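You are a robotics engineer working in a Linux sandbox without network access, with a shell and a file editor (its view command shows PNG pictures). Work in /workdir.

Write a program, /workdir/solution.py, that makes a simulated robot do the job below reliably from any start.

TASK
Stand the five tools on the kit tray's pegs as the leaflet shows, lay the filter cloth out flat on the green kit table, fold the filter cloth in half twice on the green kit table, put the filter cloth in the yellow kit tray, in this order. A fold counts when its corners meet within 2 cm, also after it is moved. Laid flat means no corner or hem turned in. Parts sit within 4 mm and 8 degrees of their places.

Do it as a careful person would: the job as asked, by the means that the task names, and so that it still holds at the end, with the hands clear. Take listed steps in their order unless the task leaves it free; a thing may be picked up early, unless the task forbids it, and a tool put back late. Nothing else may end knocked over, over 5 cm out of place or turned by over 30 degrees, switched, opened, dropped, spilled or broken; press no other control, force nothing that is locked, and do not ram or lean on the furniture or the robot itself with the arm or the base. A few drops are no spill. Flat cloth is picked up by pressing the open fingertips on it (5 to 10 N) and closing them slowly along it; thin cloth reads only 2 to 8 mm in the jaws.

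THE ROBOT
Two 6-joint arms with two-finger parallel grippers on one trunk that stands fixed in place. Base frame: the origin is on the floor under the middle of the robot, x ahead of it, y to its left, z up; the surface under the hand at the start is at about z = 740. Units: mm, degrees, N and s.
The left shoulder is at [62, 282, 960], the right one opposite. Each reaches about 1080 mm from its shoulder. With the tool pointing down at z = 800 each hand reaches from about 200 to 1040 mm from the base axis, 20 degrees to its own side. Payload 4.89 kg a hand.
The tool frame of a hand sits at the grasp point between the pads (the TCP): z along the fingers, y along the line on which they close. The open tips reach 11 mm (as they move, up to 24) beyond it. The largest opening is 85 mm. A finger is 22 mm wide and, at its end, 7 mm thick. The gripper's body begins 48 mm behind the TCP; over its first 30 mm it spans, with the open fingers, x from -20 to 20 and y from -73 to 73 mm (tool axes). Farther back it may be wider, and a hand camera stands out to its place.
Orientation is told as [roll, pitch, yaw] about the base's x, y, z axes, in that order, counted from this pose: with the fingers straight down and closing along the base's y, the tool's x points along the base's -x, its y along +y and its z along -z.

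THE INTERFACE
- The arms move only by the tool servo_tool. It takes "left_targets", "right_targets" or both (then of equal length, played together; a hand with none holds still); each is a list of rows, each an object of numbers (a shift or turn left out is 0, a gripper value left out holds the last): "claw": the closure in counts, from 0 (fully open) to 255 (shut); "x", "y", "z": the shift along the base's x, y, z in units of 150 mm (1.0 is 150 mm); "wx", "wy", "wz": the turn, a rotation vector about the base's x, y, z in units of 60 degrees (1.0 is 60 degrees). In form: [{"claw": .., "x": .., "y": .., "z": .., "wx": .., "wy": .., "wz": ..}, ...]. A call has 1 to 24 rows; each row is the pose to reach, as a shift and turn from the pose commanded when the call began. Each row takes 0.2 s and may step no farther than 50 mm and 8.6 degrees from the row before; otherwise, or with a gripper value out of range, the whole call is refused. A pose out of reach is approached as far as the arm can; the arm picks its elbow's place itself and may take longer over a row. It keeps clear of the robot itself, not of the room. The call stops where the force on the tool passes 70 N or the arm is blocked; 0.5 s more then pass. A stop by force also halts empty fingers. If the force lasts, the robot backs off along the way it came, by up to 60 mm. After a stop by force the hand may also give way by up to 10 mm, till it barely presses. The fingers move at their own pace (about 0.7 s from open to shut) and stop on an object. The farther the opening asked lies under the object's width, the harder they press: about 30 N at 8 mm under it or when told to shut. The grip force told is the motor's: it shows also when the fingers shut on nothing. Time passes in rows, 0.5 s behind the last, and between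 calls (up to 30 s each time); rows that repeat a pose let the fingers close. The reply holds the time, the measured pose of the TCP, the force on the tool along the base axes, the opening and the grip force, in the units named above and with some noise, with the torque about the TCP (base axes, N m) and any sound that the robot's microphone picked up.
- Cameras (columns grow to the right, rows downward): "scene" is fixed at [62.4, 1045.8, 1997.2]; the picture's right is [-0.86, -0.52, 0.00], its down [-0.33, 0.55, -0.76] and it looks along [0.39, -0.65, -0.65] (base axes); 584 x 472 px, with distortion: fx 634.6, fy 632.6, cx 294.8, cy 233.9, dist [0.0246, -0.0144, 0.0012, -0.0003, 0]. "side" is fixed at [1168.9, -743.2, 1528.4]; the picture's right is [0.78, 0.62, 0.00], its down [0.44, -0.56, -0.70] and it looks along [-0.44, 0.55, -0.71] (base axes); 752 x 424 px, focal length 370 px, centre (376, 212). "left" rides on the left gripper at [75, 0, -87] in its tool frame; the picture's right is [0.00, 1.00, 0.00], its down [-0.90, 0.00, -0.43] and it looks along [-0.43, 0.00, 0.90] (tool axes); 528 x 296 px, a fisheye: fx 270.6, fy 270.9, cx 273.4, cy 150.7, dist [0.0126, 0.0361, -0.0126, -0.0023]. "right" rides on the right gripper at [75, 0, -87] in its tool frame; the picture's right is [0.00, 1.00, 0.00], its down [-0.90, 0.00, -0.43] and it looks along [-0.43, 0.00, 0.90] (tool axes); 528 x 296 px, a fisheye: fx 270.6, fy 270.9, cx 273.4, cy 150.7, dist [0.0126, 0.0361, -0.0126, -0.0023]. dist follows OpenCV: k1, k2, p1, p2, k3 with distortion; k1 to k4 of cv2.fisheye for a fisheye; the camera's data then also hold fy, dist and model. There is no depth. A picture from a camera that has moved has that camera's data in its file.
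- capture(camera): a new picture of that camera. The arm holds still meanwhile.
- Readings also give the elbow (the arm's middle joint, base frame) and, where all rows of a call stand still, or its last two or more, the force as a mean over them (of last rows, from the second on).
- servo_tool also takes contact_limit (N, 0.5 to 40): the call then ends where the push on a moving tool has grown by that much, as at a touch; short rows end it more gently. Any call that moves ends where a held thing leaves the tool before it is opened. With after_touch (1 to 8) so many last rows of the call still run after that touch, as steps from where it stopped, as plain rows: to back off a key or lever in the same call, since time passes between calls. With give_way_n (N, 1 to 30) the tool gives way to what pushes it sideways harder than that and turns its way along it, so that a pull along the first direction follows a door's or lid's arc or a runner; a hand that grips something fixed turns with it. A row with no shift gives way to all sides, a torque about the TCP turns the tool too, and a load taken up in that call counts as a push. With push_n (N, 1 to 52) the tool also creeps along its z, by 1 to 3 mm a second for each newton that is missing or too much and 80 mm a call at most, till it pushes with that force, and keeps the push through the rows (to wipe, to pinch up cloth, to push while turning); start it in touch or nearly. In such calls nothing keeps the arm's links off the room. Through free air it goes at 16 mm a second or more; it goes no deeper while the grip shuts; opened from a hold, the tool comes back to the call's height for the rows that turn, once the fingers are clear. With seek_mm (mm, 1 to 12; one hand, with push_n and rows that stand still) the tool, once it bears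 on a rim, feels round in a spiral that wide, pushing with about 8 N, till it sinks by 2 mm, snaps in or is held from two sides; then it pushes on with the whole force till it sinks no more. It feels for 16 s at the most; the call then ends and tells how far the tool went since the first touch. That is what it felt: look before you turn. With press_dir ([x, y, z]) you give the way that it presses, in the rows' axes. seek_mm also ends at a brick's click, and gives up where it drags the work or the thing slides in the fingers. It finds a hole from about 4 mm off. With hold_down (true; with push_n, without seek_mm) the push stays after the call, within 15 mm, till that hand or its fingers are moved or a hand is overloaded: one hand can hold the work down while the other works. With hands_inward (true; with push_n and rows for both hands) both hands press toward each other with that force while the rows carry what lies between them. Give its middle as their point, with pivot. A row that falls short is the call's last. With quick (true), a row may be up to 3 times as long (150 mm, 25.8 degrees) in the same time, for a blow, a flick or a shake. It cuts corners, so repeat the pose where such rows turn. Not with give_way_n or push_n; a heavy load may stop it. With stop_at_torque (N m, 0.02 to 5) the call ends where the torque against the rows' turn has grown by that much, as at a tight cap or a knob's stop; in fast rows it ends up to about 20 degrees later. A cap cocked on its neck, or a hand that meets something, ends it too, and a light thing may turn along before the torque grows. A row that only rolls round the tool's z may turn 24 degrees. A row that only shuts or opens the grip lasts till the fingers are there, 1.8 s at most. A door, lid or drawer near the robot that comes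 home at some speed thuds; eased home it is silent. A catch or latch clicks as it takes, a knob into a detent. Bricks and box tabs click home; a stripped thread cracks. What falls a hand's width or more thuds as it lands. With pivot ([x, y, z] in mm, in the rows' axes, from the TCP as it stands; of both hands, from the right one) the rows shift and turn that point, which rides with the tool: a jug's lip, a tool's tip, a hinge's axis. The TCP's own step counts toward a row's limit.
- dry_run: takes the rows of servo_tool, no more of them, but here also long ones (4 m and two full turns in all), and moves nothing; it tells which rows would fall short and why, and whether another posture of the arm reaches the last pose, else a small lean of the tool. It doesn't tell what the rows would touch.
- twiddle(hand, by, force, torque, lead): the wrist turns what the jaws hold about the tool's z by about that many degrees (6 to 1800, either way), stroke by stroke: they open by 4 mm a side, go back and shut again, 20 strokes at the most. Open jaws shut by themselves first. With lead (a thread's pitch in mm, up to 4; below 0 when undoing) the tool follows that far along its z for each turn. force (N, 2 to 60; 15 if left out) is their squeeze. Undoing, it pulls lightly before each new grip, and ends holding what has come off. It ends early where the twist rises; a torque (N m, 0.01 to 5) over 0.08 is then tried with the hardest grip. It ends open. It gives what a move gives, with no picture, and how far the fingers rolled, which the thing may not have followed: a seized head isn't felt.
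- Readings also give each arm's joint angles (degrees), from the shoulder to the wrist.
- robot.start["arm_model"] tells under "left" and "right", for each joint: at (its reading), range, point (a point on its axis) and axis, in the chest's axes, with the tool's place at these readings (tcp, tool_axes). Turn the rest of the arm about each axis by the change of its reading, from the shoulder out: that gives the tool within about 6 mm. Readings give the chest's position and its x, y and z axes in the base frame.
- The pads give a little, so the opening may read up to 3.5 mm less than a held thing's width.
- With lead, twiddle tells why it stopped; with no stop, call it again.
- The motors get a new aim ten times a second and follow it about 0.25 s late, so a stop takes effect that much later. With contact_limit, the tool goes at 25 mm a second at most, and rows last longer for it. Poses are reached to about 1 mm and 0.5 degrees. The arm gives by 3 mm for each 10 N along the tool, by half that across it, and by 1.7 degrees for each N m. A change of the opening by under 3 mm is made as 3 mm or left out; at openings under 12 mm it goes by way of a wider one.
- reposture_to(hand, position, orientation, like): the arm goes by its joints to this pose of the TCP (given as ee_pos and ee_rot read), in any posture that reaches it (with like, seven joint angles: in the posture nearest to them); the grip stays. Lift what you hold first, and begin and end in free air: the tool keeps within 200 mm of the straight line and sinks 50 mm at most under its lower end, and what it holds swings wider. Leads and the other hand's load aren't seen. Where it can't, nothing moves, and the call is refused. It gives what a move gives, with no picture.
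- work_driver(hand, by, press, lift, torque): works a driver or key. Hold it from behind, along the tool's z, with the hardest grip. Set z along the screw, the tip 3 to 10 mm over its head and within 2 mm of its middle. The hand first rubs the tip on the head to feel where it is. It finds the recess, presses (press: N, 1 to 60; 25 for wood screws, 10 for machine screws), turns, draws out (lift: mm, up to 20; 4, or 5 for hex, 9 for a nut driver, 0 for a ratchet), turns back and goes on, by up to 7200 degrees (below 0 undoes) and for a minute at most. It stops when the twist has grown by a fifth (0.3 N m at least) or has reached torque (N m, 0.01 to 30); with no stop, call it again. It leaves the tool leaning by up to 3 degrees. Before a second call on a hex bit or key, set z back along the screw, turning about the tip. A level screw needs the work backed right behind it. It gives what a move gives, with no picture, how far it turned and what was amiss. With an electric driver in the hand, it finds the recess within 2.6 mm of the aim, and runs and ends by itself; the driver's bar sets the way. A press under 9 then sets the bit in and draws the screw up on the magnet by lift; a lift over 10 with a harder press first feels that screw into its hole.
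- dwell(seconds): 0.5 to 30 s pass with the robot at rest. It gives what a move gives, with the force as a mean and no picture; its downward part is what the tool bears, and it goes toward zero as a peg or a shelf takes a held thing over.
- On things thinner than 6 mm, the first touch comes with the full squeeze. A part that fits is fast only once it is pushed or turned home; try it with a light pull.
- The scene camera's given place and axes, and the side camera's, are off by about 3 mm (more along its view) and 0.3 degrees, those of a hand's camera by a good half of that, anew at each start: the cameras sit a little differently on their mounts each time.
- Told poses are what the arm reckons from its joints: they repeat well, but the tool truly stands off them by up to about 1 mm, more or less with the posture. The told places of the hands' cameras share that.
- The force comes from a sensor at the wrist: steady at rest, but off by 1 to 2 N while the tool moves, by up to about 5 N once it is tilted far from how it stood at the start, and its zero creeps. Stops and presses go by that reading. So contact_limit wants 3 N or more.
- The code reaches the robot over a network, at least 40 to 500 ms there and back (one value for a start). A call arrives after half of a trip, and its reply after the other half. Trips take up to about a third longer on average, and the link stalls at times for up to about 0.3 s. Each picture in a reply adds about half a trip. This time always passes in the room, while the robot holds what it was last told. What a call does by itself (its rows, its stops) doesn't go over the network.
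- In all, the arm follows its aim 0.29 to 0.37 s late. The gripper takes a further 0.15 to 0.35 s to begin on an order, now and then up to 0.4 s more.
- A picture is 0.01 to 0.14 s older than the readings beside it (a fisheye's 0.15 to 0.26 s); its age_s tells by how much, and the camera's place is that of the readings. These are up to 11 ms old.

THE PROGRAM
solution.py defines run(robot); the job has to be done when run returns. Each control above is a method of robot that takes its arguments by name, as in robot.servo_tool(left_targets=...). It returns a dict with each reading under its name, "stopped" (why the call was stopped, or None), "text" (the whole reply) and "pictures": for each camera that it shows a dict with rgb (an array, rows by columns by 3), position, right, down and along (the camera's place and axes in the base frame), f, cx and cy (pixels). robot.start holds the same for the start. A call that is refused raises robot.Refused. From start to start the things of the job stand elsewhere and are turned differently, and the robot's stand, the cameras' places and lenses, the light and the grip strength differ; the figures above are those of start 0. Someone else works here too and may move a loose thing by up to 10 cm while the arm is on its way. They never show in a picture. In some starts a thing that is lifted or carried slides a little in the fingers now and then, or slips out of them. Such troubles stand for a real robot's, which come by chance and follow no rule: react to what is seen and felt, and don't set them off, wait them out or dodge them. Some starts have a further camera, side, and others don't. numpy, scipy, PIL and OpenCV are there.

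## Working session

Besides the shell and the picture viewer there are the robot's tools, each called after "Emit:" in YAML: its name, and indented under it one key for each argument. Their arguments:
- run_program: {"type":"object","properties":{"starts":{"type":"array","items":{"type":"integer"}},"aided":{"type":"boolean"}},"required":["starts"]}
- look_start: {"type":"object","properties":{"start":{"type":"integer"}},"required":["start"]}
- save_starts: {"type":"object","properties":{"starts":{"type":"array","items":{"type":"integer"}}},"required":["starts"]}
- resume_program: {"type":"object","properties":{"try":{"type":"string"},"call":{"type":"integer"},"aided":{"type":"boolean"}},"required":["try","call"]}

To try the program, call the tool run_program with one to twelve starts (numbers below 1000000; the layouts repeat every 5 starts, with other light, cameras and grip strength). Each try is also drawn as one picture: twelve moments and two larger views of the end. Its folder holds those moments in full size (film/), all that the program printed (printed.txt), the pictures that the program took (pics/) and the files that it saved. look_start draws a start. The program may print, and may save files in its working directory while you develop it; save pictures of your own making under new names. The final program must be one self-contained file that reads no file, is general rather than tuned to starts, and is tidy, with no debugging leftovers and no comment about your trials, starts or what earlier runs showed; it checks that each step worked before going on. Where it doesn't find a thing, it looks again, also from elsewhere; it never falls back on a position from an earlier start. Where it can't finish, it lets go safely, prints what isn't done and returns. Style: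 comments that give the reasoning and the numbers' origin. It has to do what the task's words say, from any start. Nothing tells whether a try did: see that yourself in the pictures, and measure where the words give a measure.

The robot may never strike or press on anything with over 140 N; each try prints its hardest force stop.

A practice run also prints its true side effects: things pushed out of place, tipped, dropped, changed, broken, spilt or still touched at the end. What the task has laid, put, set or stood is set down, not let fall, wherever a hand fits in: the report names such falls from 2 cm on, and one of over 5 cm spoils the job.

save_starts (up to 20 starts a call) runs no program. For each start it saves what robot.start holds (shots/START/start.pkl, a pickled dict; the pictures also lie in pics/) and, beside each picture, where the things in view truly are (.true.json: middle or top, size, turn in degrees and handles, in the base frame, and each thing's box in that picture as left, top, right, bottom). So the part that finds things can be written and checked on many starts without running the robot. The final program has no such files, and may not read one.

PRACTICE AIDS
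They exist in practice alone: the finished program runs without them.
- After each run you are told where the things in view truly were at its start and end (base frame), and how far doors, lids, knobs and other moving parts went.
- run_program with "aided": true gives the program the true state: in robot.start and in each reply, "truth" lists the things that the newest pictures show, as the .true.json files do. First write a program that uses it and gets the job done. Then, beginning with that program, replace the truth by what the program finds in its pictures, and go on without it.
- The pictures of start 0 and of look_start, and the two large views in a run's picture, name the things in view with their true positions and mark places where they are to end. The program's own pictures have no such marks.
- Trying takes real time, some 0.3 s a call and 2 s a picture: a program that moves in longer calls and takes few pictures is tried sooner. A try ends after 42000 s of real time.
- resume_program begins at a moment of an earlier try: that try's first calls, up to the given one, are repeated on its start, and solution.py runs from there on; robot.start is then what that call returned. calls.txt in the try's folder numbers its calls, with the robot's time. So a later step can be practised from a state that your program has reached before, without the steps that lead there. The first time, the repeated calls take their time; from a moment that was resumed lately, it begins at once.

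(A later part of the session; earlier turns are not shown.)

```bash
cd /workdir && ls && wc -l src/*.py && cat src/10_base.py
```

```text
__pycache__
dev
old
pics
runs
shots
solution.py
src
start0
tmp
   276 src/10_base.py
   227 src/20_vision.py
   376 src/30_world.py
   361 src/40_tools.py
   113 src/45_outline.py
   263 src/50_cloth.py
   427 src/55_clothwork.py
    36 src/60_run.py
  2079 total
import collections
import functools
import itertools

import cv2
import numpy as np
from scipy import ndimage, optimize, sparse
from scipy.sparse import csgraph
from scipy.spatial.transform import Rotation

# --------------------------------------------------------------------------
# The robot: geometry, moves and pictures.  Units: mm, degrees, N.
# --------------------------------------------------------------------------
HANDS = ("left", "right")
SIDE = {"left": 1.0, "right": -1.0}
OTHER = {"left": "right", "right": "left"}
UP = np.array([0.0, 0.0, 1.0])
TABLE_Z = 740.0
# Link lengths, as robot.start["arm_model"] gives them.
ARM_BASE = np.array([60.0, 420.0, 960.0])
UPPER_ARM, FOREARM, WRIST_SIDE, WRIST_LINK, WRIST_TO_TCP = 425.0, 392.0, 134.0, 100.0, 242.0
# The tool's axes at orientation [0, 0, 0], and the hand camera in the tool's frame.
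TOOL_AXES = np.diag([-1.0, 1.0, -1.0])
CAMERA_IN_TOOL = np.array([75.0, 0.0, -87.0])
CAMERA_AXES = np.array([[0.0, 1.0, 0.0], [-0.903, 0.0, -0.43], [-0.43, 0.0, 0.903]])
MAX_GAP = 85.2


class Trouble(Exception):
    """A step did not work out; the caller looks again and retries."""


class Beyond(Trouble):
    """A thing is out of sight or of reach, which trying again will hardly mend."""


def unit(v):
    v = np.asarray(v, float)
    return v / max(np.linalg.norm(v), 1e-9)


def dist(a, b):
    return float(np.linalg.norm(np.subtract(a, b)))


def heading(angle):
    return np.array([np.cos(np.radians(angle)), np.sin(np.radians(angle))])


def bearing(v):
    return float(np.degrees(np.arctan2(v[1], v[0])))


def left_of(v):
    return np.array([-v[1], v[0]])


def wrap(angle, period=360.0):
    return (angle + period / 2) % period - period / 2


def above(xy, height):
    """The point that lies so high over the table."""
    return np.array([xy[0], xy[1], TABLE_Z + height])


def facing(yaw, lean=0.0, toward=None):
    """Fingers down and yawed, then swung by `lean` to point toward a bearing."""
    axis = -left_of(heading(yaw if toward is None else toward))
    return (Rotation.from_rotvec(np.r_[axis, 0.0] * lean, degrees=True)
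            * Rotation.from_euler("z", yaw, degrees=True))


def yawed(angle):
    return Rotation.from_euler("z", angle, degrees=True)


def yaw_of(rot):
    """A hand's yaw, read off the line on which its fingers close."""
    return wrap(bearing(rot.apply([0.0, 1.0, 0.0])) - 90)


def between(first, second, share):
    """The pose (position, rotation) part of the way from one pose to another."""
    turn = (second[1] * first[1].inv()).as_rotvec()
    return first[0] + (second[0] - first[0]) * share, Rotation.from_rotvec(turn * share) * first[1]


def poses_along(way):
    """The poses through some waypoints, at most 25 mm and 12 degrees apart."""
    for first, second in zip(way, way[1:]):
        steps = max(dist(first[0], second[0]) / 25, np.degrees((second[1] * first[1].inv()).magnitude()) / 12)
        for share in np.linspace(0, 1, 2 + int(steps)):
            yield between(first, second, share)


def tool_axes(rot):
    return rot.as_matrix() @ TOOL_AXES


def tip_reach(gap):
    """How far the tips stand beyond the TCP: they swing on 57 mm links, 11 mm open to 24 shut."""
    return 24.0 - 57.0 + np.sqrt(57.0 ** 2 - (gap / 2 - 6.3) ** 2)


def tips_at(point, rot, gap=0.0):
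    """The pose with the fingertips to both sides of a point and their lowest edge at its height."""
    axes = tool_axes(rot)
    return point + (11 * abs(axes[2, 0]) + (gap / 2 + 7) * abs(axes[2, 1])) * UP - tip_reach(gap) * axes[:, 2], rot


def arm_base(hand):
    return ARM_BASE * [1.0, SIDE[hand], 1.0]


def outward(hand, point):
    """The bearing of a point from the arm's own base."""
    return bearing(np.asarray(point)[:2] - arm_base(hand)[:2])


def posture(hand, pos, rot):
    """The wrist's middle, the way in which the link behind it points, and the bearing of the arm's plane."""
    along = tool_axes(rot)[:, 2]
    wrist = pos - WRIST_TO_TCP * along
    aside = np.degrees(np.arcsin(min(WRIST_SIDE / dist(wrist[:2], arm_base(hand)[:2]), 1.0)))
    plane = outward(hand, wrist) + SIDE[hand] * aside
    return wrist, np.cross(along, np.r_[heading(plane + 90), 0.0]), plane


def reach_margin(hand, pos, rot):
    """By how many mm the arm, elbow up, is short of being stretched; below 0 if it can't get there."""
    axes, base = tool_axes(rot), arm_base(hand)
    wrist, link, plane = posture(hand, pos, rot)
    roll = np.degrees(np.arctan2(link @ axes[:, 1], -link @ axes[:, 0]))
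    # Stay 20 degrees off the wrist's singularity and inside the last joint's 175 degrees.
    if dist(wrist[:2], base[:2]) < 2 * WRIST_SIDE or np.linalg.norm(link) < 0.34 or abs(roll) > 168:
        return -1000.0
    joint = wrist - WRIST_LINK * unit(link) - base
    return UPPER_ARM + FOREARM - float(np.hypot(joint[:2] @ heading(plane), joint[2]))


def within_reach(hand, pos, rot, margin=6.0):
    """The rotation, leaned away from the arm's base by as little as it takes to reach pos."""
    axis = np.r_[-left_of(heading(outward(hand, pos))), 0.0]
    leaning = (Rotation.from_rotvec(axis * lean, degrees=True) * rot for lean in range(0, 70, 2))
    return next((r for r in leaning if reach_margin(hand, pos, r) > margin), rot)


def hand_spheres(pos, rot, gap):
    """Centres and radii of spheres that stand for fingers, links, body, camera and wrist."""
    tip, half = tip_reach(gap), gap / 2
    finger = [(6, half + 3.5, tip - 4, 5), (6, half + 6, tip - 22, 8), (4, half + 12, tip - 42, 14),
              (0, half / 2 + 36, -48, 18), (0, 42, -72, 22)]
    parts = np.array([(sx * x, sy * y, z, r) for x, y, z, r in finger for sx in (1, -1) for sy in (1, -1)]
                     + [(0, 0, -70, 22), (0, 0, -115, 40), (82, 0, -101, 26)] + [(0, 0, z, 44) for z in (-165, -220, -270)])
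    return pos + parts[:, :3] @ tool_axes(rot).T, parts[:, 3]


def arms_apart(left, right, gap=MAX_GAP):
    """The least distance between the arms at two poses; the wrist's housings are 80 mm thick."""
    spheres = []
    for hand, (pos, rot) in zip(HANDS, (left, right)):
        centres, radii = hand_spheres(pos, rot, gap)
        wrist, link, plane = posture(hand, pos, rot)
        housings = wrist + np.array([(50, 0), (100, 0), (130, 0), (100, 67), (100, 134)]) @ [
            -unit(link), np.r_[SIDE[hand] * heading(plane + 90), 0.0]]
        spheres.append((np.vstack([centres, housings]), np.r_[radii, [42.0] * len(housings)]))
    (first, first_radii), (second, second_radii) = spheres
    return float((np.linalg.norm(first[:, None] - second, axis=-1) - first_radii[:, None] - second_radii).min())


class Rig:
    """The two arms, commanded in absolute poses."""

    def __init__(self, robot):
        self.robot = robot
        self.state = robot.start
        # Rows count from the pose last commanded, so that is kept here.
        self.aim = {hand: (self.pos(hand), self.rot(hand)) for hand in HANDS}
        self.mount_error = {hand: np.zeros(6) for hand in HANDS}

    def pos(self, hand):
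        return np.array(self.state[hand + "_ee_pos"], float)

    def rot(self, hand):
        return Rotation.from_euler("xyz", self.state[hand + "_ee_rot"], degrees=True)

    def gap(self, hand):
        return float(self.state[hand + "_finger_gap"])

    def squeeze(self, hand):
        return float(self.state[hand + "_grasp_force"])

    def force(self, hand):
        return np.array(self.state[hand + "_contact_force"], float)

    def steady_force(self, hand):
        self.state = self.robot.dwell(seconds=1.0)
        return self.force(hand)

    def tips(self, hand):
        return self.pos(hand) + tip_reach(self.gap(hand)) * tool_axes(self.rot(hand))[:, 2]

    def picture(self, hand):
        return Picture(self.robot.capture(camera=hand)["pictures"][hand], self.gap(hand), self.mount_error[hand])

    def play(self, rows, **options):
        """Run rows of (position, rotation, opening or None) per hand; gives why they stopped, or None."""
        for first in range(0, len(next(iter(rows.values()))), 24):
            targets = {}
            for hand, poses in rows.items():
                origin, turned = self.aim[hand]
                targets[hand + "_targets"] = part = []
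                for pos, rot, gap in poses[first:first + 24]:
                    step = np.r_[(pos - origin) / 150.0, (rot * turned.inv()).as_rotvec(degrees=True) / 60.0]
                    part.append(dict(zip(("x", "y", "z", "wx", "wy", "wz"), map(float, step))))
                    if gap is not None:
                        part[-1]["claw"] = float(np.clip(255.0 * (1.0 - gap / MAX_GAP), 0.0, 255.0))
            try:
                self.state = self.robot.servo_tool(**targets, **options)
            except self.robot.Refused as refusal:
                raise Trouble(f"a move was refused: {refusal}") from refusal
            stopped = self.state["stopped"]
            for hand, poses in rows.items():
                pos, rot, _ = poses[first:first + 24][-1]
                # After a stop, a press or a row that fell short, the robot aims at where it stands.
                miss = dist(pos, self.pos(hand)) + 60 * (rot * self.rot(hand).inv()).magnitude()
                give = 1.5 + 0.6 * np.linalg.norm(self.force(hand))
                lost = self.state["stopped"] or miss > give or "push_n" in options
                self.aim[hand] = (self.pos(hand), self.rot(hand)) if lost else (pos, rot)
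                if miss > 15 and "push_n" not in options:
                    stopped = stopped or f"the {hand} hand fell short"
            if stopped:
                return stopped
        return None

    def closest(self, paths):
        """How near the arms come to each other on their way, as far as that is under 100 mm."""
        count = max(map(len, paths.values()))
        stages = list(zip(*([self.aim[hand], *paths.get(hand, [self.aim[hand]] * count)] for hand in HANDS)))
        least = 100.0
        for first, second in zip(stages, stages[1:]):
            for share in np.linspace(1, 0, 1 + int(max(dist(a[0], b[0]) for a, b in zip(first, second)) / 35), endpoint=False):
                left, right = (between(a, b, share) for a, b in zip(first, second))
                if dist(left[0][:2], right[0][:2]) < 400:
                    least = min(least, arms_apart(left, right))
        return least

    def follow(self, paths, speed=240.0, gap=None, **options):
        """Take each hand through its (position, rotation) waypoints, the hands in step."""
        if self.closest(paths) < min(arms_apart(*map(self.aim.get, HANDS)) - 2, 0.0):
            raise Trouble("the arms would touch each other")
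        rows = {hand: [] for hand in paths}
        last = {hand: self.aim[hand] for hand in paths}
        most_turn = 24.0 if options.get("quick") else 8.2
        for stage in zip(*paths.values()):
            goals = {hand: (np.asarray(pos, float), rot) for hand, (pos, rot) in zip(paths, stage)}
            count = int(np.ceil(max(max(dist(pos, last[hand][0]) / (0.2 * speed),
                                        np.degrees((rot * last[hand][1].inv()).magnitude()) / most_turn)
                                    for hand, (pos, rot) in goals.items()) - 1e-6))
            for hand, goal in goals.items():
                rows[hand] += [(*between(last[hand], goal, i / count), gap) for i in range(1, count + 1)]
            last = goals
        rows = {hand: poses or [(*last[hand], gap)] for hand, poses in rows.items()}
        return self.play(rows, **options)

    def move(self, hand, pos, rot=None, **options):
        return self.follow({hand: [(pos, self.aim[hand][1] if rot is None else rot)]}, **options)

    def shift(self, hand, by, **options):
        return self.move(hand, self.aim[hand][0] + by, **options)

    def jaws(self, gaps):
        """Open or shut fingers; such a row lasts until they are there."""
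        self.play({hand: [(*self.aim[hand], gap)] for hand, gap in gaps.items()})
```

```bash
cd /workdir && cat src/50_cloth.py
```

```text
# --------------------------------------------------------------------------
# Handling cloth: pinching it up, leading it through the air and laying it down.
# --------------------------------------------------------------------------
# A pinch draws this much cloth up into a ridge.  Its outer finger stands just inside the hem, 8 mm, since a
# finger that comes from outside rides over the cloth; and half its width and 5 mm from the side.
SPAN, HEM, INSET = 40.0, 48.0, 16.0
# A layer of cloth reads 1.2 mm in the jaws, four of them 3.2 mm or more.
ONE_LAYER, TWO_LAYERS, FOUR_LAYERS = 0.7, 1.4, 3.0
# At the table's edge the tips come this near to it, and draw back by this much as they close.
EDGE_GAP, EDGE_RETREAT = 5.0, 4.0
# The wrist's end stop lets the hands lean by 70 degrees there; the opening clears a fold's loop, 25 mm high.
EDGE_LEAN, EDGE_OPENING = 60.0, 66.0
# Cloth that is caught on the bin comes off under about 16 N; the bin, held halfway along, then needs twice that.
TUG, STEADYING = 18.0, 48.0


def reaching(hand, point, rot, gap=0.0):
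    """As tips_at, with the hand leaned outward by as much as the reach asks."""
    axis = np.r_[-left_of(heading(outward(hand, point))), 0.0]
    for lean in range(0, 70, 2):
        pose = tips_at(point, Rotation.from_rotvec(axis * lean, degrees=True) * rot, gap)
        if reach_margin(hand, *pose) > 8:
            return pose
    raise Beyond(f"the {hand} hand does not reach that far")


def around(box, by):
    """The points that lie so far outside a box's walls."""
    return CELLS[np.abs(box_distance(box.place, box.half, CELLS) - by) < CELL / 2]


class ClothHands:
    def __init__(self, bench):
        self.bench = bench
        self.rig = bench.rig
        # For each hand that holds cloth: the point between its fingertips, and its rotation.
        self.held = {}
        # Whether the finger next to the cloth's edge is the one on the tool's +y (1) or -y (-1).
        self.outer = {}

    def plan_grips(self, wishes, span=SPAN):
        """Cost and rotations of the best way to pinch at {hand: (spot, outer finger's bearing, turn to come)}.

        The hands lean only about the line on which the fingers close, so that both tips bear on the cloth.
        """
        obstacles = self.bench.obstacles()
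        middle = above(np.mean([spot for spot, _, _ in wishes.values()], axis=0), 0)
        options = []
        for hand, (spot, way, turn) in wishes.items():
            options.append([])
            for yaw, lean in itertools.product((way - 90, way + 90), range(-36, 37, 4)):
                pos, rot = tips_at(above(spot + span / 2 * heading(way), 0), facing(yaw, lean), span)
                roll = wrap(yaw - outward(hand, spot) - 10 * SIDE[hand])
                roll = max(abs(roll), abs(roll + turn))
                room = clearance(obstacles, *hand_spheres(pos, rot, span))
                # In the end the camera had better stand out to the left, away from the tools.
                cost = abs(lean) + 0.05 * roll + 200 * (roll > 150) + 5 * max(10 - room, 0) + 15 * (wrap(yaw + turn) > 0)
                if room > -3 and reach_margin(hand, pos + 50 * UP, rot) > 6:
                    turns = [yawed(share * turn) for share in (0.0, 0.2, 0.5, 1.0)]
                    options[-1].append((cost, rot, [(middle + turned.apply(pos - middle), turned * rot) for turned in turns]))
        for choice in sorted(itertools.product(*options), key=lambda choice: sum(grip[0] for grip in choice))[:500]:
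            if len(choice) == 1 or all(arms_apart(*poses) > 16 for poses in zip(choice[0][2], choice[1][2])):
                return sum(grip[0] for grip in choice), {hand: grip[1] for hand, grip in zip(wishes, choice)}
        return np.inf, None

    def pinch(self, spots, rots, ways=None, span=SPAN, push=7.0, least=ONE_LAYER):
        """Press open fingertips on the cloth and close them on the spots.

        With `ways`, the outer fingers' bearings, the inner fingers stand still and only the hem is drawn in.
        """
        def pose(hand, height, gap):
            back = 0.0 if ways is None else gap / 2 * heading(ways[hand])
            return tips_at(above(spots[hand] + back, height + self.bench.floor(spots[hand])), rots[hand], span)
        stopped = self.rig.follow({hand: [pose(hand, 45, span), pose(hand, 7, span)] for hand in spots}, gap=span)
        if stopped:
            raise Trouble(stopped)
        gaps = [span, span, *np.linspace(span, 0, 6 if ways is None else 7)[1:]]
        # The fingers lag the arm by about a row.
        rows = list(zip([span] + gaps, gaps + [0.0] * (ways is not None)))
        stopped = self.rig.play({hand: [(*pose(hand, 7, before), gap) for before, gap in rows] for hand in spots},
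                                push_n=push, press_dir=[0, 0, -1])
        for hand, spot in spots.items():
            self.held[hand] = (above(spot, 3 + self.bench.floor(spot)), rots[hand])
            self.outer[hand] = 1.0 if ways is None else np.sign(tool_axes(rots[hand])[:2, 1] @ heading(ways[hand]))
        if stopped or min(map(self.rig.gap, spots)) < least:
            raise Trouble(stopped or "the pinch has missed the cloth")

    def take_edge(self, spots, rots, least):
        """Take cloth that droops over the table's edge by its faces: the lower finger lifts it, the upper comes down on it.

        `rots` are the hands' rotations before they lean, with the fingers closing across the edge.
        """
        rig = self.rig
        leaning = {hand: facing(0, EDGE_LEAN) * rot for hand, rot in rots.items()}

        def pose(hand, back, height, gap=EDGE_OPENING):
            """By where the lower fingertip is."""
            _, across, along = tool_axes(leaning[hand]).T
            tip = above(spots[hand] - (back, 0), height)
            return tip + gap / 2 * np.sign(across[2]) * across - tip_reach(gap) * along, leaning[hand]
        ways = {hand: [(above(spot - (75, 0), 130), rots[hand]), pose(hand, 50, -26)] for hand, spot in spots.items()}
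        self.bench.travel({hand: way[0] for hand, way in ways.items()}, EDGE_OPENING)
        # The lower finger draws back a little as it rises, as the cloth's edge does; else it would ruck up the lowest layer.
        shares = np.clip(np.arange(-1, 17) / 15, 0, 1)
        stopped = (rig.follow(ways)
                   or rig.follow({hand: [pose(hand, 0, -26)] for hand in spots}, speed=90)
                   or rig.play({hand: [(*pose(hand, EDGE_RETREAT * before, 29 * before - 26, EDGE_OPENING * (1 - before)), EDGE_OPENING * (1 - share))
                                       for before, share in zip(shares, shares[1:])] for hand in spots}))
        if stopped or min(map(rig.gap, spots)) < least:
            rig.jaws({hand: 40.0 for hand in spots})
            rig.follow({hand: way[::-1] for hand, way in ways.items()})
            raise Trouble(stopped or "the fingers have missed the cloth at the table's edge")
        self.held = {hand: (above(spot - (EDGE_RETREAT, 0), -3), leaning[hand]) for hand, spot in spots.items()}

    def lift_out(self, cells):
        """Lift the cloth, which covers these cells, out of the bin, while the other hand holds that down by its rim."""
        box = self.bench.bin
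        (hand, (point, _)), = self.held.items()
        other = OTHER[hand]
        press = min(around(box, -5), key=lambda at: dist(at, point[:2] + (-60, 120 * SIDE[other]))
                    - 3 * min(np.linalg.norm(cells - at, axis=1).min(), 30))
        # The hand leans away from the other one and bears on an edge of its tips; open, they would fold.
        way = outward(other, press) - 20 * SIDE[other]
        pose = reaching(other, above(press + 10 * heading(way), box.height + 5), facing(way, 30))
        self.bench.travel({other: pose}, 0.0, lowest=130)
        self.rig.play({other: [(*pose, None)] * 5}, push_n=STEADYING, press_dir=[0, 0, -1], hold_down=True)
        try:
            self.draw_free(hand)
        finally:
            # The first 30 mm only take the press off.
            self.rig.play({other: [(self.rig.pos(other) + rise * UP, pose[1], None) for rise in (30, 60)]})

    def draw_free(self, hand):
        """The cloth may be caught on a wall.  Its pull then tells where, and it is drawn off upward from outside that wall."""
        rig, box = self.rig, self.bench.bin
        point, rot = self.held[hand]
        limit = TUG / 2
        for _ in range(6):
            way = [reaching(hand, at, rot) for at in np.linspace(point, above(point, 410), 8)[1:]]
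            stopped = rig.follow({hand: way}, contact_limit=limit)
            self.held[hand] = point, _ = rig.tips(hand), rot
            if rig.gap(hand) < ONE_LAYER:
                raise Trouble("the cloth has slipped from the fingers")
            if not stopped:
                return
            taut = rig.steady_force(hand)
            self.lead({hand: (point - 30 * UP, rot)})
            pull = taut - rig.steady_force(hand)
            print("pull", pull, point)  # DBG
            if pull[2] < -2:
                snag = (point + pull * (TABLE_Z + box.height / 2 - point[2]) / pull[2])[:2]
                overs = (np.r_[at, point[2] - 30] for at in sorted(around(box, 30), key=lambda at: dist(at, snag)))
                over = next(at for at in overs if arms_apart(**{**rig.aim, hand: reaching(hand, at, rot)}) > 12)
                print("snag", snag, over)  # DBG
                self.lead({hand: (over, rot)})
                limit = TUG
            point, _ = self.held[hand]
        raise Beyond("the cloth is caught in its bin")

    def middle(self):
        return np.mean([point[:2] for point, _ in self.held.values()], axis=0)

    def station(self, middle, height, across=None, rots=None):
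        """The holding hands about a middle, as far apart as they are; `across` is the bearing from right to left."""
        half = np.zeros(2) if len(self.held) == 1 else (self.held["left"][0] - self.held["right"][0])[:2] / 2
        half = half if across is None else np.linalg.norm(half) * heading(across)
        return {hand: (above(middle + SIDE[hand] * half, height), (rots or {}).get(hand, rot))
                for hand, (_, rot) in self.held.items()}

    def lead(self, *stations, speed=200.0):
        """Take the cloth through some stations; two hands swing round each other and so keep it taut."""
        paths = {hand: [] for hand in self.held}
        for goal in stations:
            first, last = (np.array([station[hand][0] for hand in paths]) for station in (self.held, goal))
            turn = max(np.degrees((goal[hand][1] * self.held[hand][1].inv()).magnitude()) for hand in paths)
            count = 1 + int(max(np.linalg.norm(last - first, axis=1).max() / (0.2 * speed), turn / 7.5))
            for share in np.arange(1, count + 1) / count:
                points = first + (last - first) * share
                if len(paths) == 2:
                    width = dist(*first) + (dist(*last) - dist(*first)) * share
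                    points = points.mean(axis=0) + (points - points.mean(axis=0)) * width / dist(*points)
                for hand, point in zip(paths, points):
                    paths[hand].append(reaching(hand, point, between(self.held[hand], goal[hand], share)[1]))
            self.held = dict(goal)
        stopped = self.rig.follow(paths, speed=245, gap=0.0)
        if stopped or min(map(self.rig.gap, paths)) < ONE_LAYER:
            raise Trouble(stopped or "the cloth has slipped from the fingers")

    def width(self):
        return dist(self.held["left"][0], self.held["right"][0])

    def stretch(self, most):
        """Draw the hands apart until the cloth pulls back."""
        across = unit(self.held["left"][0] - self.held["right"][0])
        before, step = dist(*map(self.rig.pos, HANDS)), (most - self.width()) / 2 * across
        self.rig.follow({hand: [(self.rig.aim[hand][0] + SIDE[hand] * step, self.rig.aim[hand][1])] for hand in HANDS},
                        speed=20, contact_limit=3.5)
        # The stop comes a little late, by some 3 mm for each hand.
        gained = (dist(*map(self.rig.pos, HANDS)) - before) / 2 - 3
        self.held = {hand: (point + SIDE[hand] * gained * across, rot) for hand, (point, rot) in self.held.items()}

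    def touch_down(self, way, end, hanging, rots=None, low=10.0, flatter=1.0):
        """Lay hanging cloth out toward a bearing.

        The hands go ahead faster than they sink, which sweeps the lower edge back before it can tuck under.
        """
        steps = ((hanging + 52, hanging + 25), (hanging - 8, hanging - 14), (24, low + 13), (0, low))
        stations = [self.station(end - flatter * back * heading(way), height, rots=rots) for back, height in steps]
        height = max(min(hanging + 30, 330), *(point[2] - TABLE_Z for point, _ in self.held.values()))
        self.lead(self.station(self.middle(), height), stations[0])
        self.lead(*stations[1:], speed=170)

    def rise(self, hands, by=55.0):
        for hand in hands:
            self.held.pop(hand, None)
        poses = {hand: (self.rig.aim[hand][0] + by * UP, self.rig.aim[hand][1]) for hand in hands}
        self.rig.follow({hand: [(pos, within_reach(hand, pos, rot))] for hand, (pos, rot) in poses.items()})

    def release(self, *hands):
        self.rig.jaws({hand: 55.0 for hand in hands})
        self.rise(hands, 70.0)

    def unpinch(self, span=SPAN + 4):
        """Undo a pinch: the fingers open while they press, and so smooth the ridge out."""
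        gaps = [None, None, *np.linspace(0, span, 1 + int(span / 7))[1:], span]
        rows = {}
        for hand in self.held:
            pos, rot = self.rig.aim[hand]
            out = np.r_[unit(self.outer[hand] * tool_axes(rot)[:2, 1]), 0.0]
            rows[hand] = [(pos + out * (before or 0.0) / 2, rot, gap) for before, gap in zip([0.0] + gaps, gaps)]
        self.rig.play(rows, push_n=5.0, press_dir=[0, 0, -1])
        self.rise(list(rows))

    def wipe(self, hand, spot, way, rot, length):
        """One finger holds the cloth down while the other strokes outward and turns back what lies in its way."""
        self.bench.travel_alone(hand, *tips_at(above(spot, 6), rot), gap=0.0)
        self.held[hand], self.outer[hand] = (above(spot, 3), rot), np.sign(tool_axes(rot)[:2, 1] @ heading(way))
        self.unpinch(length)

    def sweep_off(self, way):
        """Let go of a fold; the rear finger pushes it over, so that it falls ahead and not back on the cloth."""
        self.rig.jaws({hand: 22.0 for hand in self.held})
        ahead = np.r_[42 * heading(way), 3.0]
        self.rig.follow({hand: [reaching(hand, point + ahead + rise * UP, rot) for rise in (0, 45)]
                         for hand, (point, rot) in self.held.items()}, speed=150)
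        self.held = {}

    def slide(self, spots, by, rots, gap=0.0, turn=0.0):
        """Press fingertips on the cloth, draw it over the table and turn it about their middle."""
        middle = np.mean(list(spots.values()), axis=0)
        shares = np.r_[0.0, 0.0, np.linspace(0, 1, 2 + min(int(max(np.linalg.norm(by) / 12, abs(turn) / 4)), 19)), 1.0]
        rows = {}
        for hand, spot in spots.items():
            turns = [yawed(share * turn) for share in shares]
            points = [above(middle + share * by, 10) + turned.apply([*(spot - middle), 0]) for share, turned in zip(shares, turns)]
            # The hand leans throughout by as much as the farthest point asks.
            far, turned = max(zip(points, turns), key=lambda pair: dist(pair[0], arm_base(hand)))
            rot = turned.inv() * reaching(hand, far + 40 * UP, turned * rots[hand])[1]
            rows[hand] = [(*tips_at(point, turned * rot, gap), None) for point, turned in zip(points, turns)]
        self.bench.travel({hand: poses[0][:2] for hand, poses in rows.items()}, gap)
        self.rig.play(rows, push_n=5.0, press_dir=[0, 0, -1])
        self.rise(list(rows))
```

```bash
cd /workdir && cat src/55_clothwork.py
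```

```text
# --------------------------------------------------------------------------
# The cloth's steps.  Hung from two points, the cloth sheds every fold that the fingers don't hold,
# and the table's edge combs it out.  So each laying shows better places to take it for the next.
# --------------------------------------------------------------------------
# The cloth's sides after 0, 1 and 2 folds.
FOLDED = np.array([(LONG, SHORT), (SHORT, LONG / 2), (LONG / 2, SHORT / 2)])
# The flaw of a stack of corners that are about 17 mm apart.
FANNED = 250.0
# A corner that is taken along its bisector is held this far from its tip.
EAR = 55.0
# Upright and side by side, the hands reach this far ahead.
UPRIGHT_REACH = 860.0
# The half that ends up on top comes out some 4 mm the longer, so the crease is set off toward it.
CREASE_OFFSET = 2.0
# Folded once and twice, the cloth stands out this far over the table's edge and droops by less than 10 mm.
OVERHANGS = (26.0, 32.0)


def corner_grip(tip, end):
    """The spot and the outer finger's bearing for a corner at the first (-1) or last (1) end of an edge, or alone (0)."""
    way = tip.way - 45 * end
    return tip.point - (HEM if end else EAR) * heading(way) - end * INSET * heading(way + 90), way


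class ClothWork:
    def __init__(self, bench):
        self.bench = bench
        self.rig = bench.rig
        self.hands = ClothHands(bench)
        self.near = None
        self.in_bin = True
        # How many folds have been made since the cloth was seen flat, and which way it was last laid.
        self.folds = 0
        self.last_way = None
        # The share of the cloth that lay open at each look, and what was done to it since it was last laid.
        self.shares = []
        self.wiped = []
        self.drawn_in = False

    def tray_side(self):
        tray = self.bench.tray
        return from_frame(tray.place, tray.half * [(1, 1), (1, -1), (-1, 1), (-1, -1)])[:, 1].max()

    def place_for(self, width):
        """The middle of the best place for the open cloth, so wide along the table's edge, and the room around it."""
        bench, half = self.bench, np.array([LONG + SHORT - width, width]) / 2
        border = np.array([p for s in np.linspace(-1, 1, 60) for p in ((s, 1), (1, s))]) * half
        tray_room = np.arange(-40.0, 60.0, 2.0)
        middles = np.array([(bench.front + 14 + half[0], self.tray_side() + half[1] + room) for room in tray_room])
        bin_room = np.full(len(middles), 100.0) if bench.bin.place is None else box_distance(
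            bench.bin.place, bench.bin.half, middles[:, None] + border).min(axis=1)
        room = np.minimum(np.minimum(tray_room, bin_room), 36.0)
        # Where it does not fit, its left side at least is to lie free, to be taken next.
        best = room.argmax() if room.max() >= 0 else np.argmax(np.minimum(bin_room, 10.0) + 0.1 * tray_room)
        return middles[best], room.max()

    # ---- looking ----

    def overview(self, follow=True):
        """The outline from as close as the cloth's size allows, by two views in which the fingers hide different parts."""
        bench, pictures = self.bench, []
        ahead, aside, height = ((100, 95, 280), (-10, 70, 215), (20, 50, 150))[self.folds]
        x = np.clip(self.near[0] + ahead, bench.front + 100, bench.front + 145)
        hand = "left" if self.near[1] > 20 else "right"
        for side in (-1, 1):
            pos = above((x, self.near[1] + side * aside), height)
            bench.travel_alone(hand, pos, within_reach(hand, pos, facing(30 * side, -14)), gap=0.0)
            pictures.append(self.rig.picture(hand))
        if hand == "right":
            bench.gauge_front(pictures[0])
        bench.follow_boxes(pictures)
        outline = Outline(bench, pictures, self.near, bench.floor(self.near) + 1 + 3 * self.folds)
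        if not follow:
            return outline
        off, self.near = abs(outline.middle[1] - self.near[1]), outline.middle
        return outline if off < 100 else self.overview()

    def search(self):
        """Find the cloth anywhere on the table, by what it hides at the height of a heap's girth."""
        bench = self.bench
        near = self.near if self.near is not None else bench.heap[0][:2] if bench.heap is not None else MEETING
        try:
            outline = Outline(bench, bench.look_over(2), near, 25.0)
        except Trouble:
            outline = Outline(bench, bench.look_over(len(LOOKOUTS)), near)
        self.near = outline.middle
        return outline

    def folds_seen(self, outline):
        """Whether the outline is that of the cloth flat or neatly folded, as it should be by now."""
        _, sides, corners = outline.rectangle()
        excess = sides - FOLDED[self.folds]
        fill = len(outline.cells) * CELL ** 2 / sides.prod()
        print("folds", self.folds, "excess", excess, "fill %.3f" % fill, "flaws", [int(c.flaw) for c in corners], _)  # DBG
        # Halves that miss each other by 20 mm make a side 10 mm too long.
        return (np.abs(excess).max() < 9 and fill > (0.96 if self.folds else 0.975)
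                and max(tip.flaw for tip in corners) < (FANNED if self.folds else CLEAN))

    # ---- taking hold ----

    def plan_corners(self, corners, turn=0.0):
        wishes = {hand: (*corner_grip(*corner), turn) for hand, corner in corners.items()}
        # Both fingers have to stand on the table.
        if any(min(spot[0], (spot + SPAN * heading(way))[0]) < self.bench.front + 6 for spot, way, _ in wishes.values()):
            return np.inf, None
        return self.hands.plan_grips(wishes)

    def take_corners(self, corners, turn=0.0):
        """Pinch {hand: (tip, end)}, after a last look at each from close by."""
        _, rots = self.plan_corners(corners, turn)
        self.bench.travel({hand: reaching(hand, above(tip.point - 25 * heading(tip.way), 60), rots[hand], MAX_GAP)
                           for hand, (tip, _) in corners.items()}, MAX_GAP)
        spots, ways = {}, {}
        for hand, (tip, end) in corners.items():
            outline = Outline(self.bench, [self.rig.picture(hand)], tip.point)
            seen = outline.corner(tip.point, tip.way)
            print(hand, "corner", tip.point, int(tip.way), int(tip.flaw), "->", seen.point, int(seen.way), int(seen.flaw))  # DBG
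            if np.linalg.norm(outline.cells - tip.point, axis=1).min() > 45:
                raise Trouble("the cloth is no longer where it was")
            if seen.flaw > 1.5 * CLEAN or dist(seen.point, tip.point) > 10:
                seen = tip
            spots[hand], ways[hand] = corner_grip(tip._replace(point=seen.point), end)
        self.hands.pinch(spots, rots, ways)

    def take_heap(self):
        """Take a fold of the heap, as high up as there is one, and well away from any wall under it."""
        bench, outline = self.bench, self.search()
        bench.heap = None
        hand = "left" if outline.middle[1] > -60 else "right"
        cells = outline.cells
        depth = ndimage.distance_transform_edt(outline.mask)[outline.mask] * CELL
        walls = np.min([box_distance(place, half, cells) for place, half, _ in bench.obstacles()], axis=0)
        far = np.linalg.norm(cells - arm_base(hand)[:2], axis=1) - 890
        spot = cells[np.argmax(np.minimum(depth, 45) + 2 * np.minimum(walls, 50) - 0.3 * np.maximum(far, 0))]
        rot = reaching(hand, above(spot, 100), facing(outward(hand, spot)))[1]
        bench.travel_alone(hand, *tips_at(above(spot, 100), rot), gap=52.0, lowest=130)
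        for height in (40.0, 20.0):
            self.rig.move(hand, *tips_at(above(spot, height), rot), contact_limit=TOUCH)
            self.rig.jaws({hand: 0.0})
            if self.rig.gap(hand) > ONE_LAYER:
                # On a thick fold the fingers stop at a light squeeze; shut anew from close by, they give their full one.
                for gap in (self.rig.gap(hand) + 4.5, 0.0):
                    self.rig.jaws({hand: gap})
                self.hands.held[hand], self.hands.outer[hand] = (above(spot, height), rot), 1.0
                break
            self.rig.jaws({hand: 52.0})
        else:
            self.hands.pinch({hand: spot}, {hand: rot})
        return cells

    def empty_bin(self):
        box = self.bench.bin
        self.bench.gauge_box(box)
        cells = self.take_heap()
        if box.place is not None and box_distance(box.place, box.half, cells).min() < 0:
            self.hands.lift_out(cells)
        self.in_bin = False
        self.lay_in_line()
        self.bench.gauge_box(box)

    # ---- opening it ----

    def lay_in_line(self):
        """The one holding hand lays the cloth out along the table's front, toward its own side."""
        hand, = self.hands.held
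        end = np.array([self.bench.front + 125, 330.0 if hand == "left" else self.tray_side() + 60])
        self.bench.park(OTHER[hand])
        self.hands.touch_down(90 * SIDE[hand], end, 400.0, rots={hand: facing(0)}, low=14.0, flatter=1.2)
        self.hands.release(hand)
        self.near, self.last_way = end - (0, 140 * SIDE[hand]), None

    def lay_open(self, way, side):
        """Hang the cloth between the hands, and lay it out away from the robot (0) or toward it (180).

        `side` is the length of the side that they hold, or None if it is no whole side.
        """
        bench, hands = self.bench, self.hands
        turn = yawed(90 - bearing(hands.held["left"][0] - hands.held["right"][0]))
        rots = {hand: turn * rot for hand, (_, rot) in hands.held.items()}
        height = LONG + SHORT - (side or SHORT) - HEM + 22
        aloft = np.array([bench.front + 100, self.place_for(side or LONG)[0][1]])
        hands.lead(hands.station(hands.middle(), 0.7 * height), hands.station(aloft, height, 90, rots))
        if side is None or hands.width() < side - 2 * INSET - 7:
            hands.stretch(max(LONG, hands.width() + 10))
        side = side or (LONG if hands.width() > SHORT else SHORT)
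        (x, y), _ = self.place_for(side)

        def free(hand, y, limit):
            """How far the hand gets, and can still open, before something is in its way."""
            for at in np.arange(bench.front + 50, limit, 10.0):
                point, rot = hands.station(np.array([at, y]), 0)[hand]
                point = point + (SPAN / 2 + 6) * hands.outer[hand] * tool_axes(rot)[:, 1]
                if clearance(bench.obstacles(), *hand_spheres(*tips_at(point, rot, SPAN), SPAN + 4)) < 4:
                    return at
            return limit
        y = next((at for at in np.arange(y, y + 90, 4.0) if free("right", at, UPRIGHT_REACH) == UPRIGHT_REACH), y + 90)
        self.near, self.last_way, self.wiped, self.drawn_in = np.array([x, y]), way, [], False
        depth = LONG + SHORT - side
        hanging, end = depth - HEM, x + (depth / 2 - HEM) * heading(way)[0]
        if way:
            hands.touch_down(way, np.array([end, y]), hanging, low=5.0)
            return hands.unpinch()

        def station(at, height):
            return hands.station(np.array([at, y]), height)
        # Undoing the pinch sets the cloth back by some 18 mm.  The last of the way, the hands slide it.
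        end = max(free("left", y, end + 18), bench.front + hanging / 2)
        reached = min(end, UPRIGHT_REACH)
        hands.lead(station(bench.front - 35, hanging), station(bench.front - 40, 80), station(reached - 60, 45), station(reached, 5))
        spots = {hand: point[:2] + (10, -30 * SIDE[hand]) for hand, (point, _) in hands.held.items()}
        hands.unpinch()
        if end > reached + 3:
            hands.slide(spots, np.array([end - reached, 0.0]), {hand: facing(-90) for hand in HANDS})

    def relay(self, outline):
        """Lay the cloth anew by the best two places to hold it; gives whether there are any.

        Costs are in square mm of flaw.  A straight stretch as long as a side is most likely a free edge,
        least so where the hands last held the cloth; any other one is a fold, but better than two mere tips.
        """
        holds = []
        for first, last, flaw in outline.sides():
            length = dist(first.point, last.point)
            side = next((side for side in (LONG, SHORT) if -24 < length - side < 12), None)
            cost = 1500 - 2 * length if side is None else 8 * np.clip(12 - self.place_for(side)[1], 0, 40)
            holds.append((cost + 0.3 * flaw, (first, -1), (last, 1), side))
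        for first, last in itertools.permutations(outline.tips, 2):
            length = dist(corner_grip(first, 0)[0], corner_grip(last, 0)[0])
            if length > NARROWEST and left_of(last.point - first.point) @ (outline.middle - first.point) > -25:
                holds.append((1900 - 2 * length, (first, 0), (last, 0), None))
        plans = []
        for (cost, first, last, side), way in itertools.product(holds, (0, 180)):
            out = bearing(last[0].point - first[0].point) - 90
            if self.last_way is not None:
                cost += 1.5 * (180 - abs(wrap(out - self.last_way)))
            if abs(wrap(way - out)) < 105:
                corners = dict(zip(HANDS if way else HANDS[::-1], (first, last)))
                plans.append((cost + first[0].flaw + last[0].flaw + 0.5 * way, corners, wrap(way - out), way, side))
        plans.sort(key=lambda plan: plan[0])
        print("plans", *[(int(p[0]), *[p[1][h][0].point.astype(int).tolist() for h in HANDS], p[1]["left"][1], *p[3:]) for p in plans[:4]])  # DBG
        for _, corners, turn, way, side in plans:
            if self.plan_corners(corners, turn)[0] < 200:
                self.take_corners(corners, turn)
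                self.lay_open(way, side)
                return True
        return False

    def smooth(self, outline):
        """Wipe out corners and hems that are turned in by too little to fall open; gives whether there were any."""
        count = len(self.wiped)
        for point, way, depth in outline.notches():
            if depth > 34 or len(self.wiped) > min(count + 1, 5) or any(dist(point, other) < 50 for other in self.wiped):
                continue
            length = min(2 * depth + 30, 80.0)
            spot = point - (length + 4) * heading(way)
            cost, rots = min((self.hands.plan_grips({hand: (spot, way, 0.0)}, length) for hand in HANDS), key=lambda plan: plan[0])
            print("wipe", point, int(way), int(depth), cost)  # DBG
            if rots:
                self.wiped.append(point)
                (hand, rot), = rots.items()
                self.hands.wipe(hand, spot, way, rot, length)
        return len(self.wiped) > count

    def draw_in(self, outline):
        """Slide cloth that hangs over the table's edge onto the table; gives whether it did and there was room."""
        bench, cells = self.bench, outline.cells
        place, sides, _ = outline.rectangle()
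        if np.sum(cells[:, 0] < bench.front + 10) < 8 or self.drawn_in:
            return False
        # How far it hangs over follows from its far side and its full depth.
        askew = wrap(place[2], 90)
        seen, width = sides if abs(wrap(place[2], 180)) < 45 else sides[::-1]
        width = LONG if width > (LONG + SHORT) / 2 else SHORT
        middle = place[:2] - (LONG + SHORT - width - seen) / 2 * heading(askew)
        goal, room = self.place_for(width)
        if room < -4:
            return False
        grip = from_frame(np.r_[middle, askew], (80, 0))
        self.hands.slide({hand: grip + SIDE[hand] * 100 * heading(askew + 90) for hand in HANDS}, goal + (80, 0) - grip,
                         {hand: facing(askew - 90) for hand in HANDS}, gap=30.0, turn=-askew)
        self.near, self.drawn_in = goal, True
        return True

    def open_further(self, outline):
        share = len(outline.cells) * CELL ** 2 / (LONG * SHORT)
        if share > 0.85 and self.draw_in(outline) or share > 0.87 and self.smooth(outline):
            return
        self.shares.append(share)
        # Folds that four layings have not undone are shaken up by a fresh start.
        stuck = len(self.shares) > 4 and max(self.shares[-4:]) < min(max(self.shares[:-4]) + 0.02, 0.87)
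        if stuck or not self.relay(outline):
            self.shares = []
            self.take_heap()

    # ---- folding and stowing ----

    def fold_once(self, outline):
        """Both hands lift the cloth by its midline, so that the halves hang together, and lay it down."""
        hands = self.hands
        place, sides, _ = outline.rectangle()
        way = wrap(place[2] - 45, 180) + 45
        across = heading(wrap(way - 45, 180) + 135)
        spots = {hand: place[:2] - CREASE_OFFSET * heading(way) + SIDE[hand] * (sides[1] / 2 - INSET - 2) * across
                 for hand in HANDS}
        _, rots = hands.plan_grips({hand: (spot, way, 0.0) for hand, spot in spots.items()})
        if rots is None:
            raise Trouble("the fingers can't get at the cloth's midline")
        self.bench.travel({hand: tips_at(above(spots[hand], 45), rots[hand], SPAN) for hand in HANDS}, SPAN)
        hands.pinch(spots, rots)
        self.folds, self.near = 1, np.array([min(place[0], self.bench.front + 165), place[1]])
        hands.touch_down(way, self.near + (LONG / 4 - SPAN / 2) * heading(way), (LONG - SPAN) / 2)
        hands.sweep_off(way)

    def fold_again(self, outline):
        """A pinch would crumple the two layers apart.

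        So one end is slid out over the table's edge, taken there by its faces, and laid over on the other end.
        """
        hands, front = self.hands, self.bench.front
        place, (length, width), _ = outline.rectangle()
        self.near = np.array([front - OVERHANGS[0] + length / 2, self.tray_side() + 190])
        for _ in range(3):
            along = wrap(place[2] - 135, 180) + 135
            # The hands stand on a diagonal, since one straight behind the other would touch its wrist.
            hands.slide({hand: place[:2] + SIDE[hand] * 95 * heading(along - 42) for hand in HANDS}, self.near - place[:2],
                        {hand: facing(along - 135 - 45 * SIDE[hand]) for hand in HANDS}, gap=30.0, turn=180 - along)
            place, (seen, _), _ = self.overview(follow=False).rectangle()
            way = wrap(place[2], 180)
            place[:2] -= (length - seen) / 2 * heading(way)
            print("slid", place - np.r_[self.near, 0])  # DBG
            if abs(place[0] - self.near[0]) + abs(way) * np.radians(width / 2) < 5:
                break
        else:
            raise Trouble("the cloth does not slide to the table's edge")
        start = place[:2] - (place[0] - front + EDGE_GAP) * heading(way)
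        half = dist(start, place[:2]) + EDGE_RETREAT
        spots = {hand: start + (0, SIDE[hand] * (width / 2 - INSET - 2)) for hand in HANDS}
        # The cameras stand out to the sides, and the wrists lean apart.
        rots = {hand: facing(-90 * SIDE[hand], 8) for hand in HANDS}
        hands.take_edge(spots, rots, TWO_LAYERS)
        self.folds, self.near = 2, place[:2] + length / 4 * heading(way)

        def station(ahead, height, lean=0.0):
            return hands.station(place[:2] + ahead * heading(way), height,
                                 rots={hand: facing(0, lean) * rot for hand, rot in rots.items()})
        # The crease forms under the top of the arc.  Its loop takes up some 16 mm.
        hands.lead(station(4 - half, 25, 50), station(-0.55 * half, 0.7 * half, 20), station(0, half), speed=120)
        hands.lead(station(0.55 * half, 0.6 * half), station(half - 19, 24), station(half - 16, 12), speed=120)
        hands.sweep_off(way)

    def stow(self, outline):
        """The fold is slid out over the table's edge and taken by its faces, so that no layer can shift."""
        bench, hands = self.bench, self.hands
        place, sides, _ = outline.rectangle()
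        y, askew = place[1], wrap(place[2] - 90, 180)
        by = np.array([bench.front - OVERHANGS[1] + sides[1] / 2 - place[0], 0.0])
        hands.slide({"right": place[:2]}, by, {"right": facing(askew)}, gap=70.0, turn=-askew)
        hands.take_edge({"right": np.array([bench.front - EDGE_GAP, y])}, {"right": facing(-90)}, FOUR_LAYERS)
        # The cloth is laid in over the tray's left wall, and ends in the middle of its compartment.
        tray, hanging = bench.tray.place, sides[1] - OVERHANGS[1] + EDGE_GAP
        wall, upright = bench.tray.half[1], facing(tray[2])
        self.near = from_frame(tray, COMPARTMENT)
        steps = [(wall + 75, hanging + 33), (wall, 100), (wall - 52, 55), (wall - 102, 42), (sides[1] / 2 - hanging, 16)]
        stations = [hands.station(from_frame(tray, (COMPARTMENT[0], aside)), height, rots={"right": upright})
                    for aside, height in steps]
        hands.lead(hands.station(np.array([bench.front + 10, y]), 45, rots={"right": facing(-90, 40, 0)}),
                   hands.station(np.array([bench.front + 80, y]), hanging + 33, rots={"right": facing(-90)}), stations[0],
                   speed=150)
        hands.lead(*stations[1:], speed=150)
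        hands.sweep_off(tray[2] - 90)

    # ---- the whole step ----

    def recover(self):
        """Hands on the table let go; of hands in the air, one keeps the cloth, to lay it out anew."""
        rig, hands = self.rig, self.hands
        hands.held = {hand: (rig.tips(hand), rig.rot(hand)) for hand in hands.held}
        if self.in_bin:
            for hand in list(hands.held):
                rig.move(hand, *reaching(hand, above(self.near, 90), facing(outward(hand, self.near))), contact_limit=TUG)
                hands.release(hand)
        elif any(point[2] > TABLE_Z + 25 for point, _ in hands.held.values()):
            self.folds = 0
            keeper = next((hand for hand in HANDS[::-1] if hand in hands.held and rig.gap(hand) > ONE_LAYER), None)
            for hand in set(hands.held) - {keeper}:
                hands.release(hand)
        elif hands.held:
            hands.unpinch()
        if not hands.held:
            self.search()

    def advance(self):
        """Look at the cloth and take it one step on; gives whether it is seen folded in the tray."""
        if self.in_bin:
            self.empty_bin()
        elif self.hands.held:
            self.lay_in_line()
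        outline = self.overview()
        if not self.folds_seen(outline):
            if self.folds:
                self.folds = 0
                raise Trouble("the fold has come out askew")
            self.open_further(outline)
        elif self.folds == 2 and self.bench.floor(outline.middle):
            return True
        else:
            (self.fold_once, self.fold_again, self.stow)[self.folds](outline)
        return False

    def finish(self):
        """Lay the cloth flat, fold it twice and stow it; gives whether that worked."""
        troubled, in_vain = False, 0
        for _ in range(30):
            try:
                if troubled:
                    self.recover()
                troubled = False
                if self.advance():
                    return True
            except Trouble as trouble:
                print(f"filter cloth: {trouble}")
                troubled = True
                in_vain += isinstance(trouble, Beyond)
                if in_vain == 3:
                    break
        return False
```

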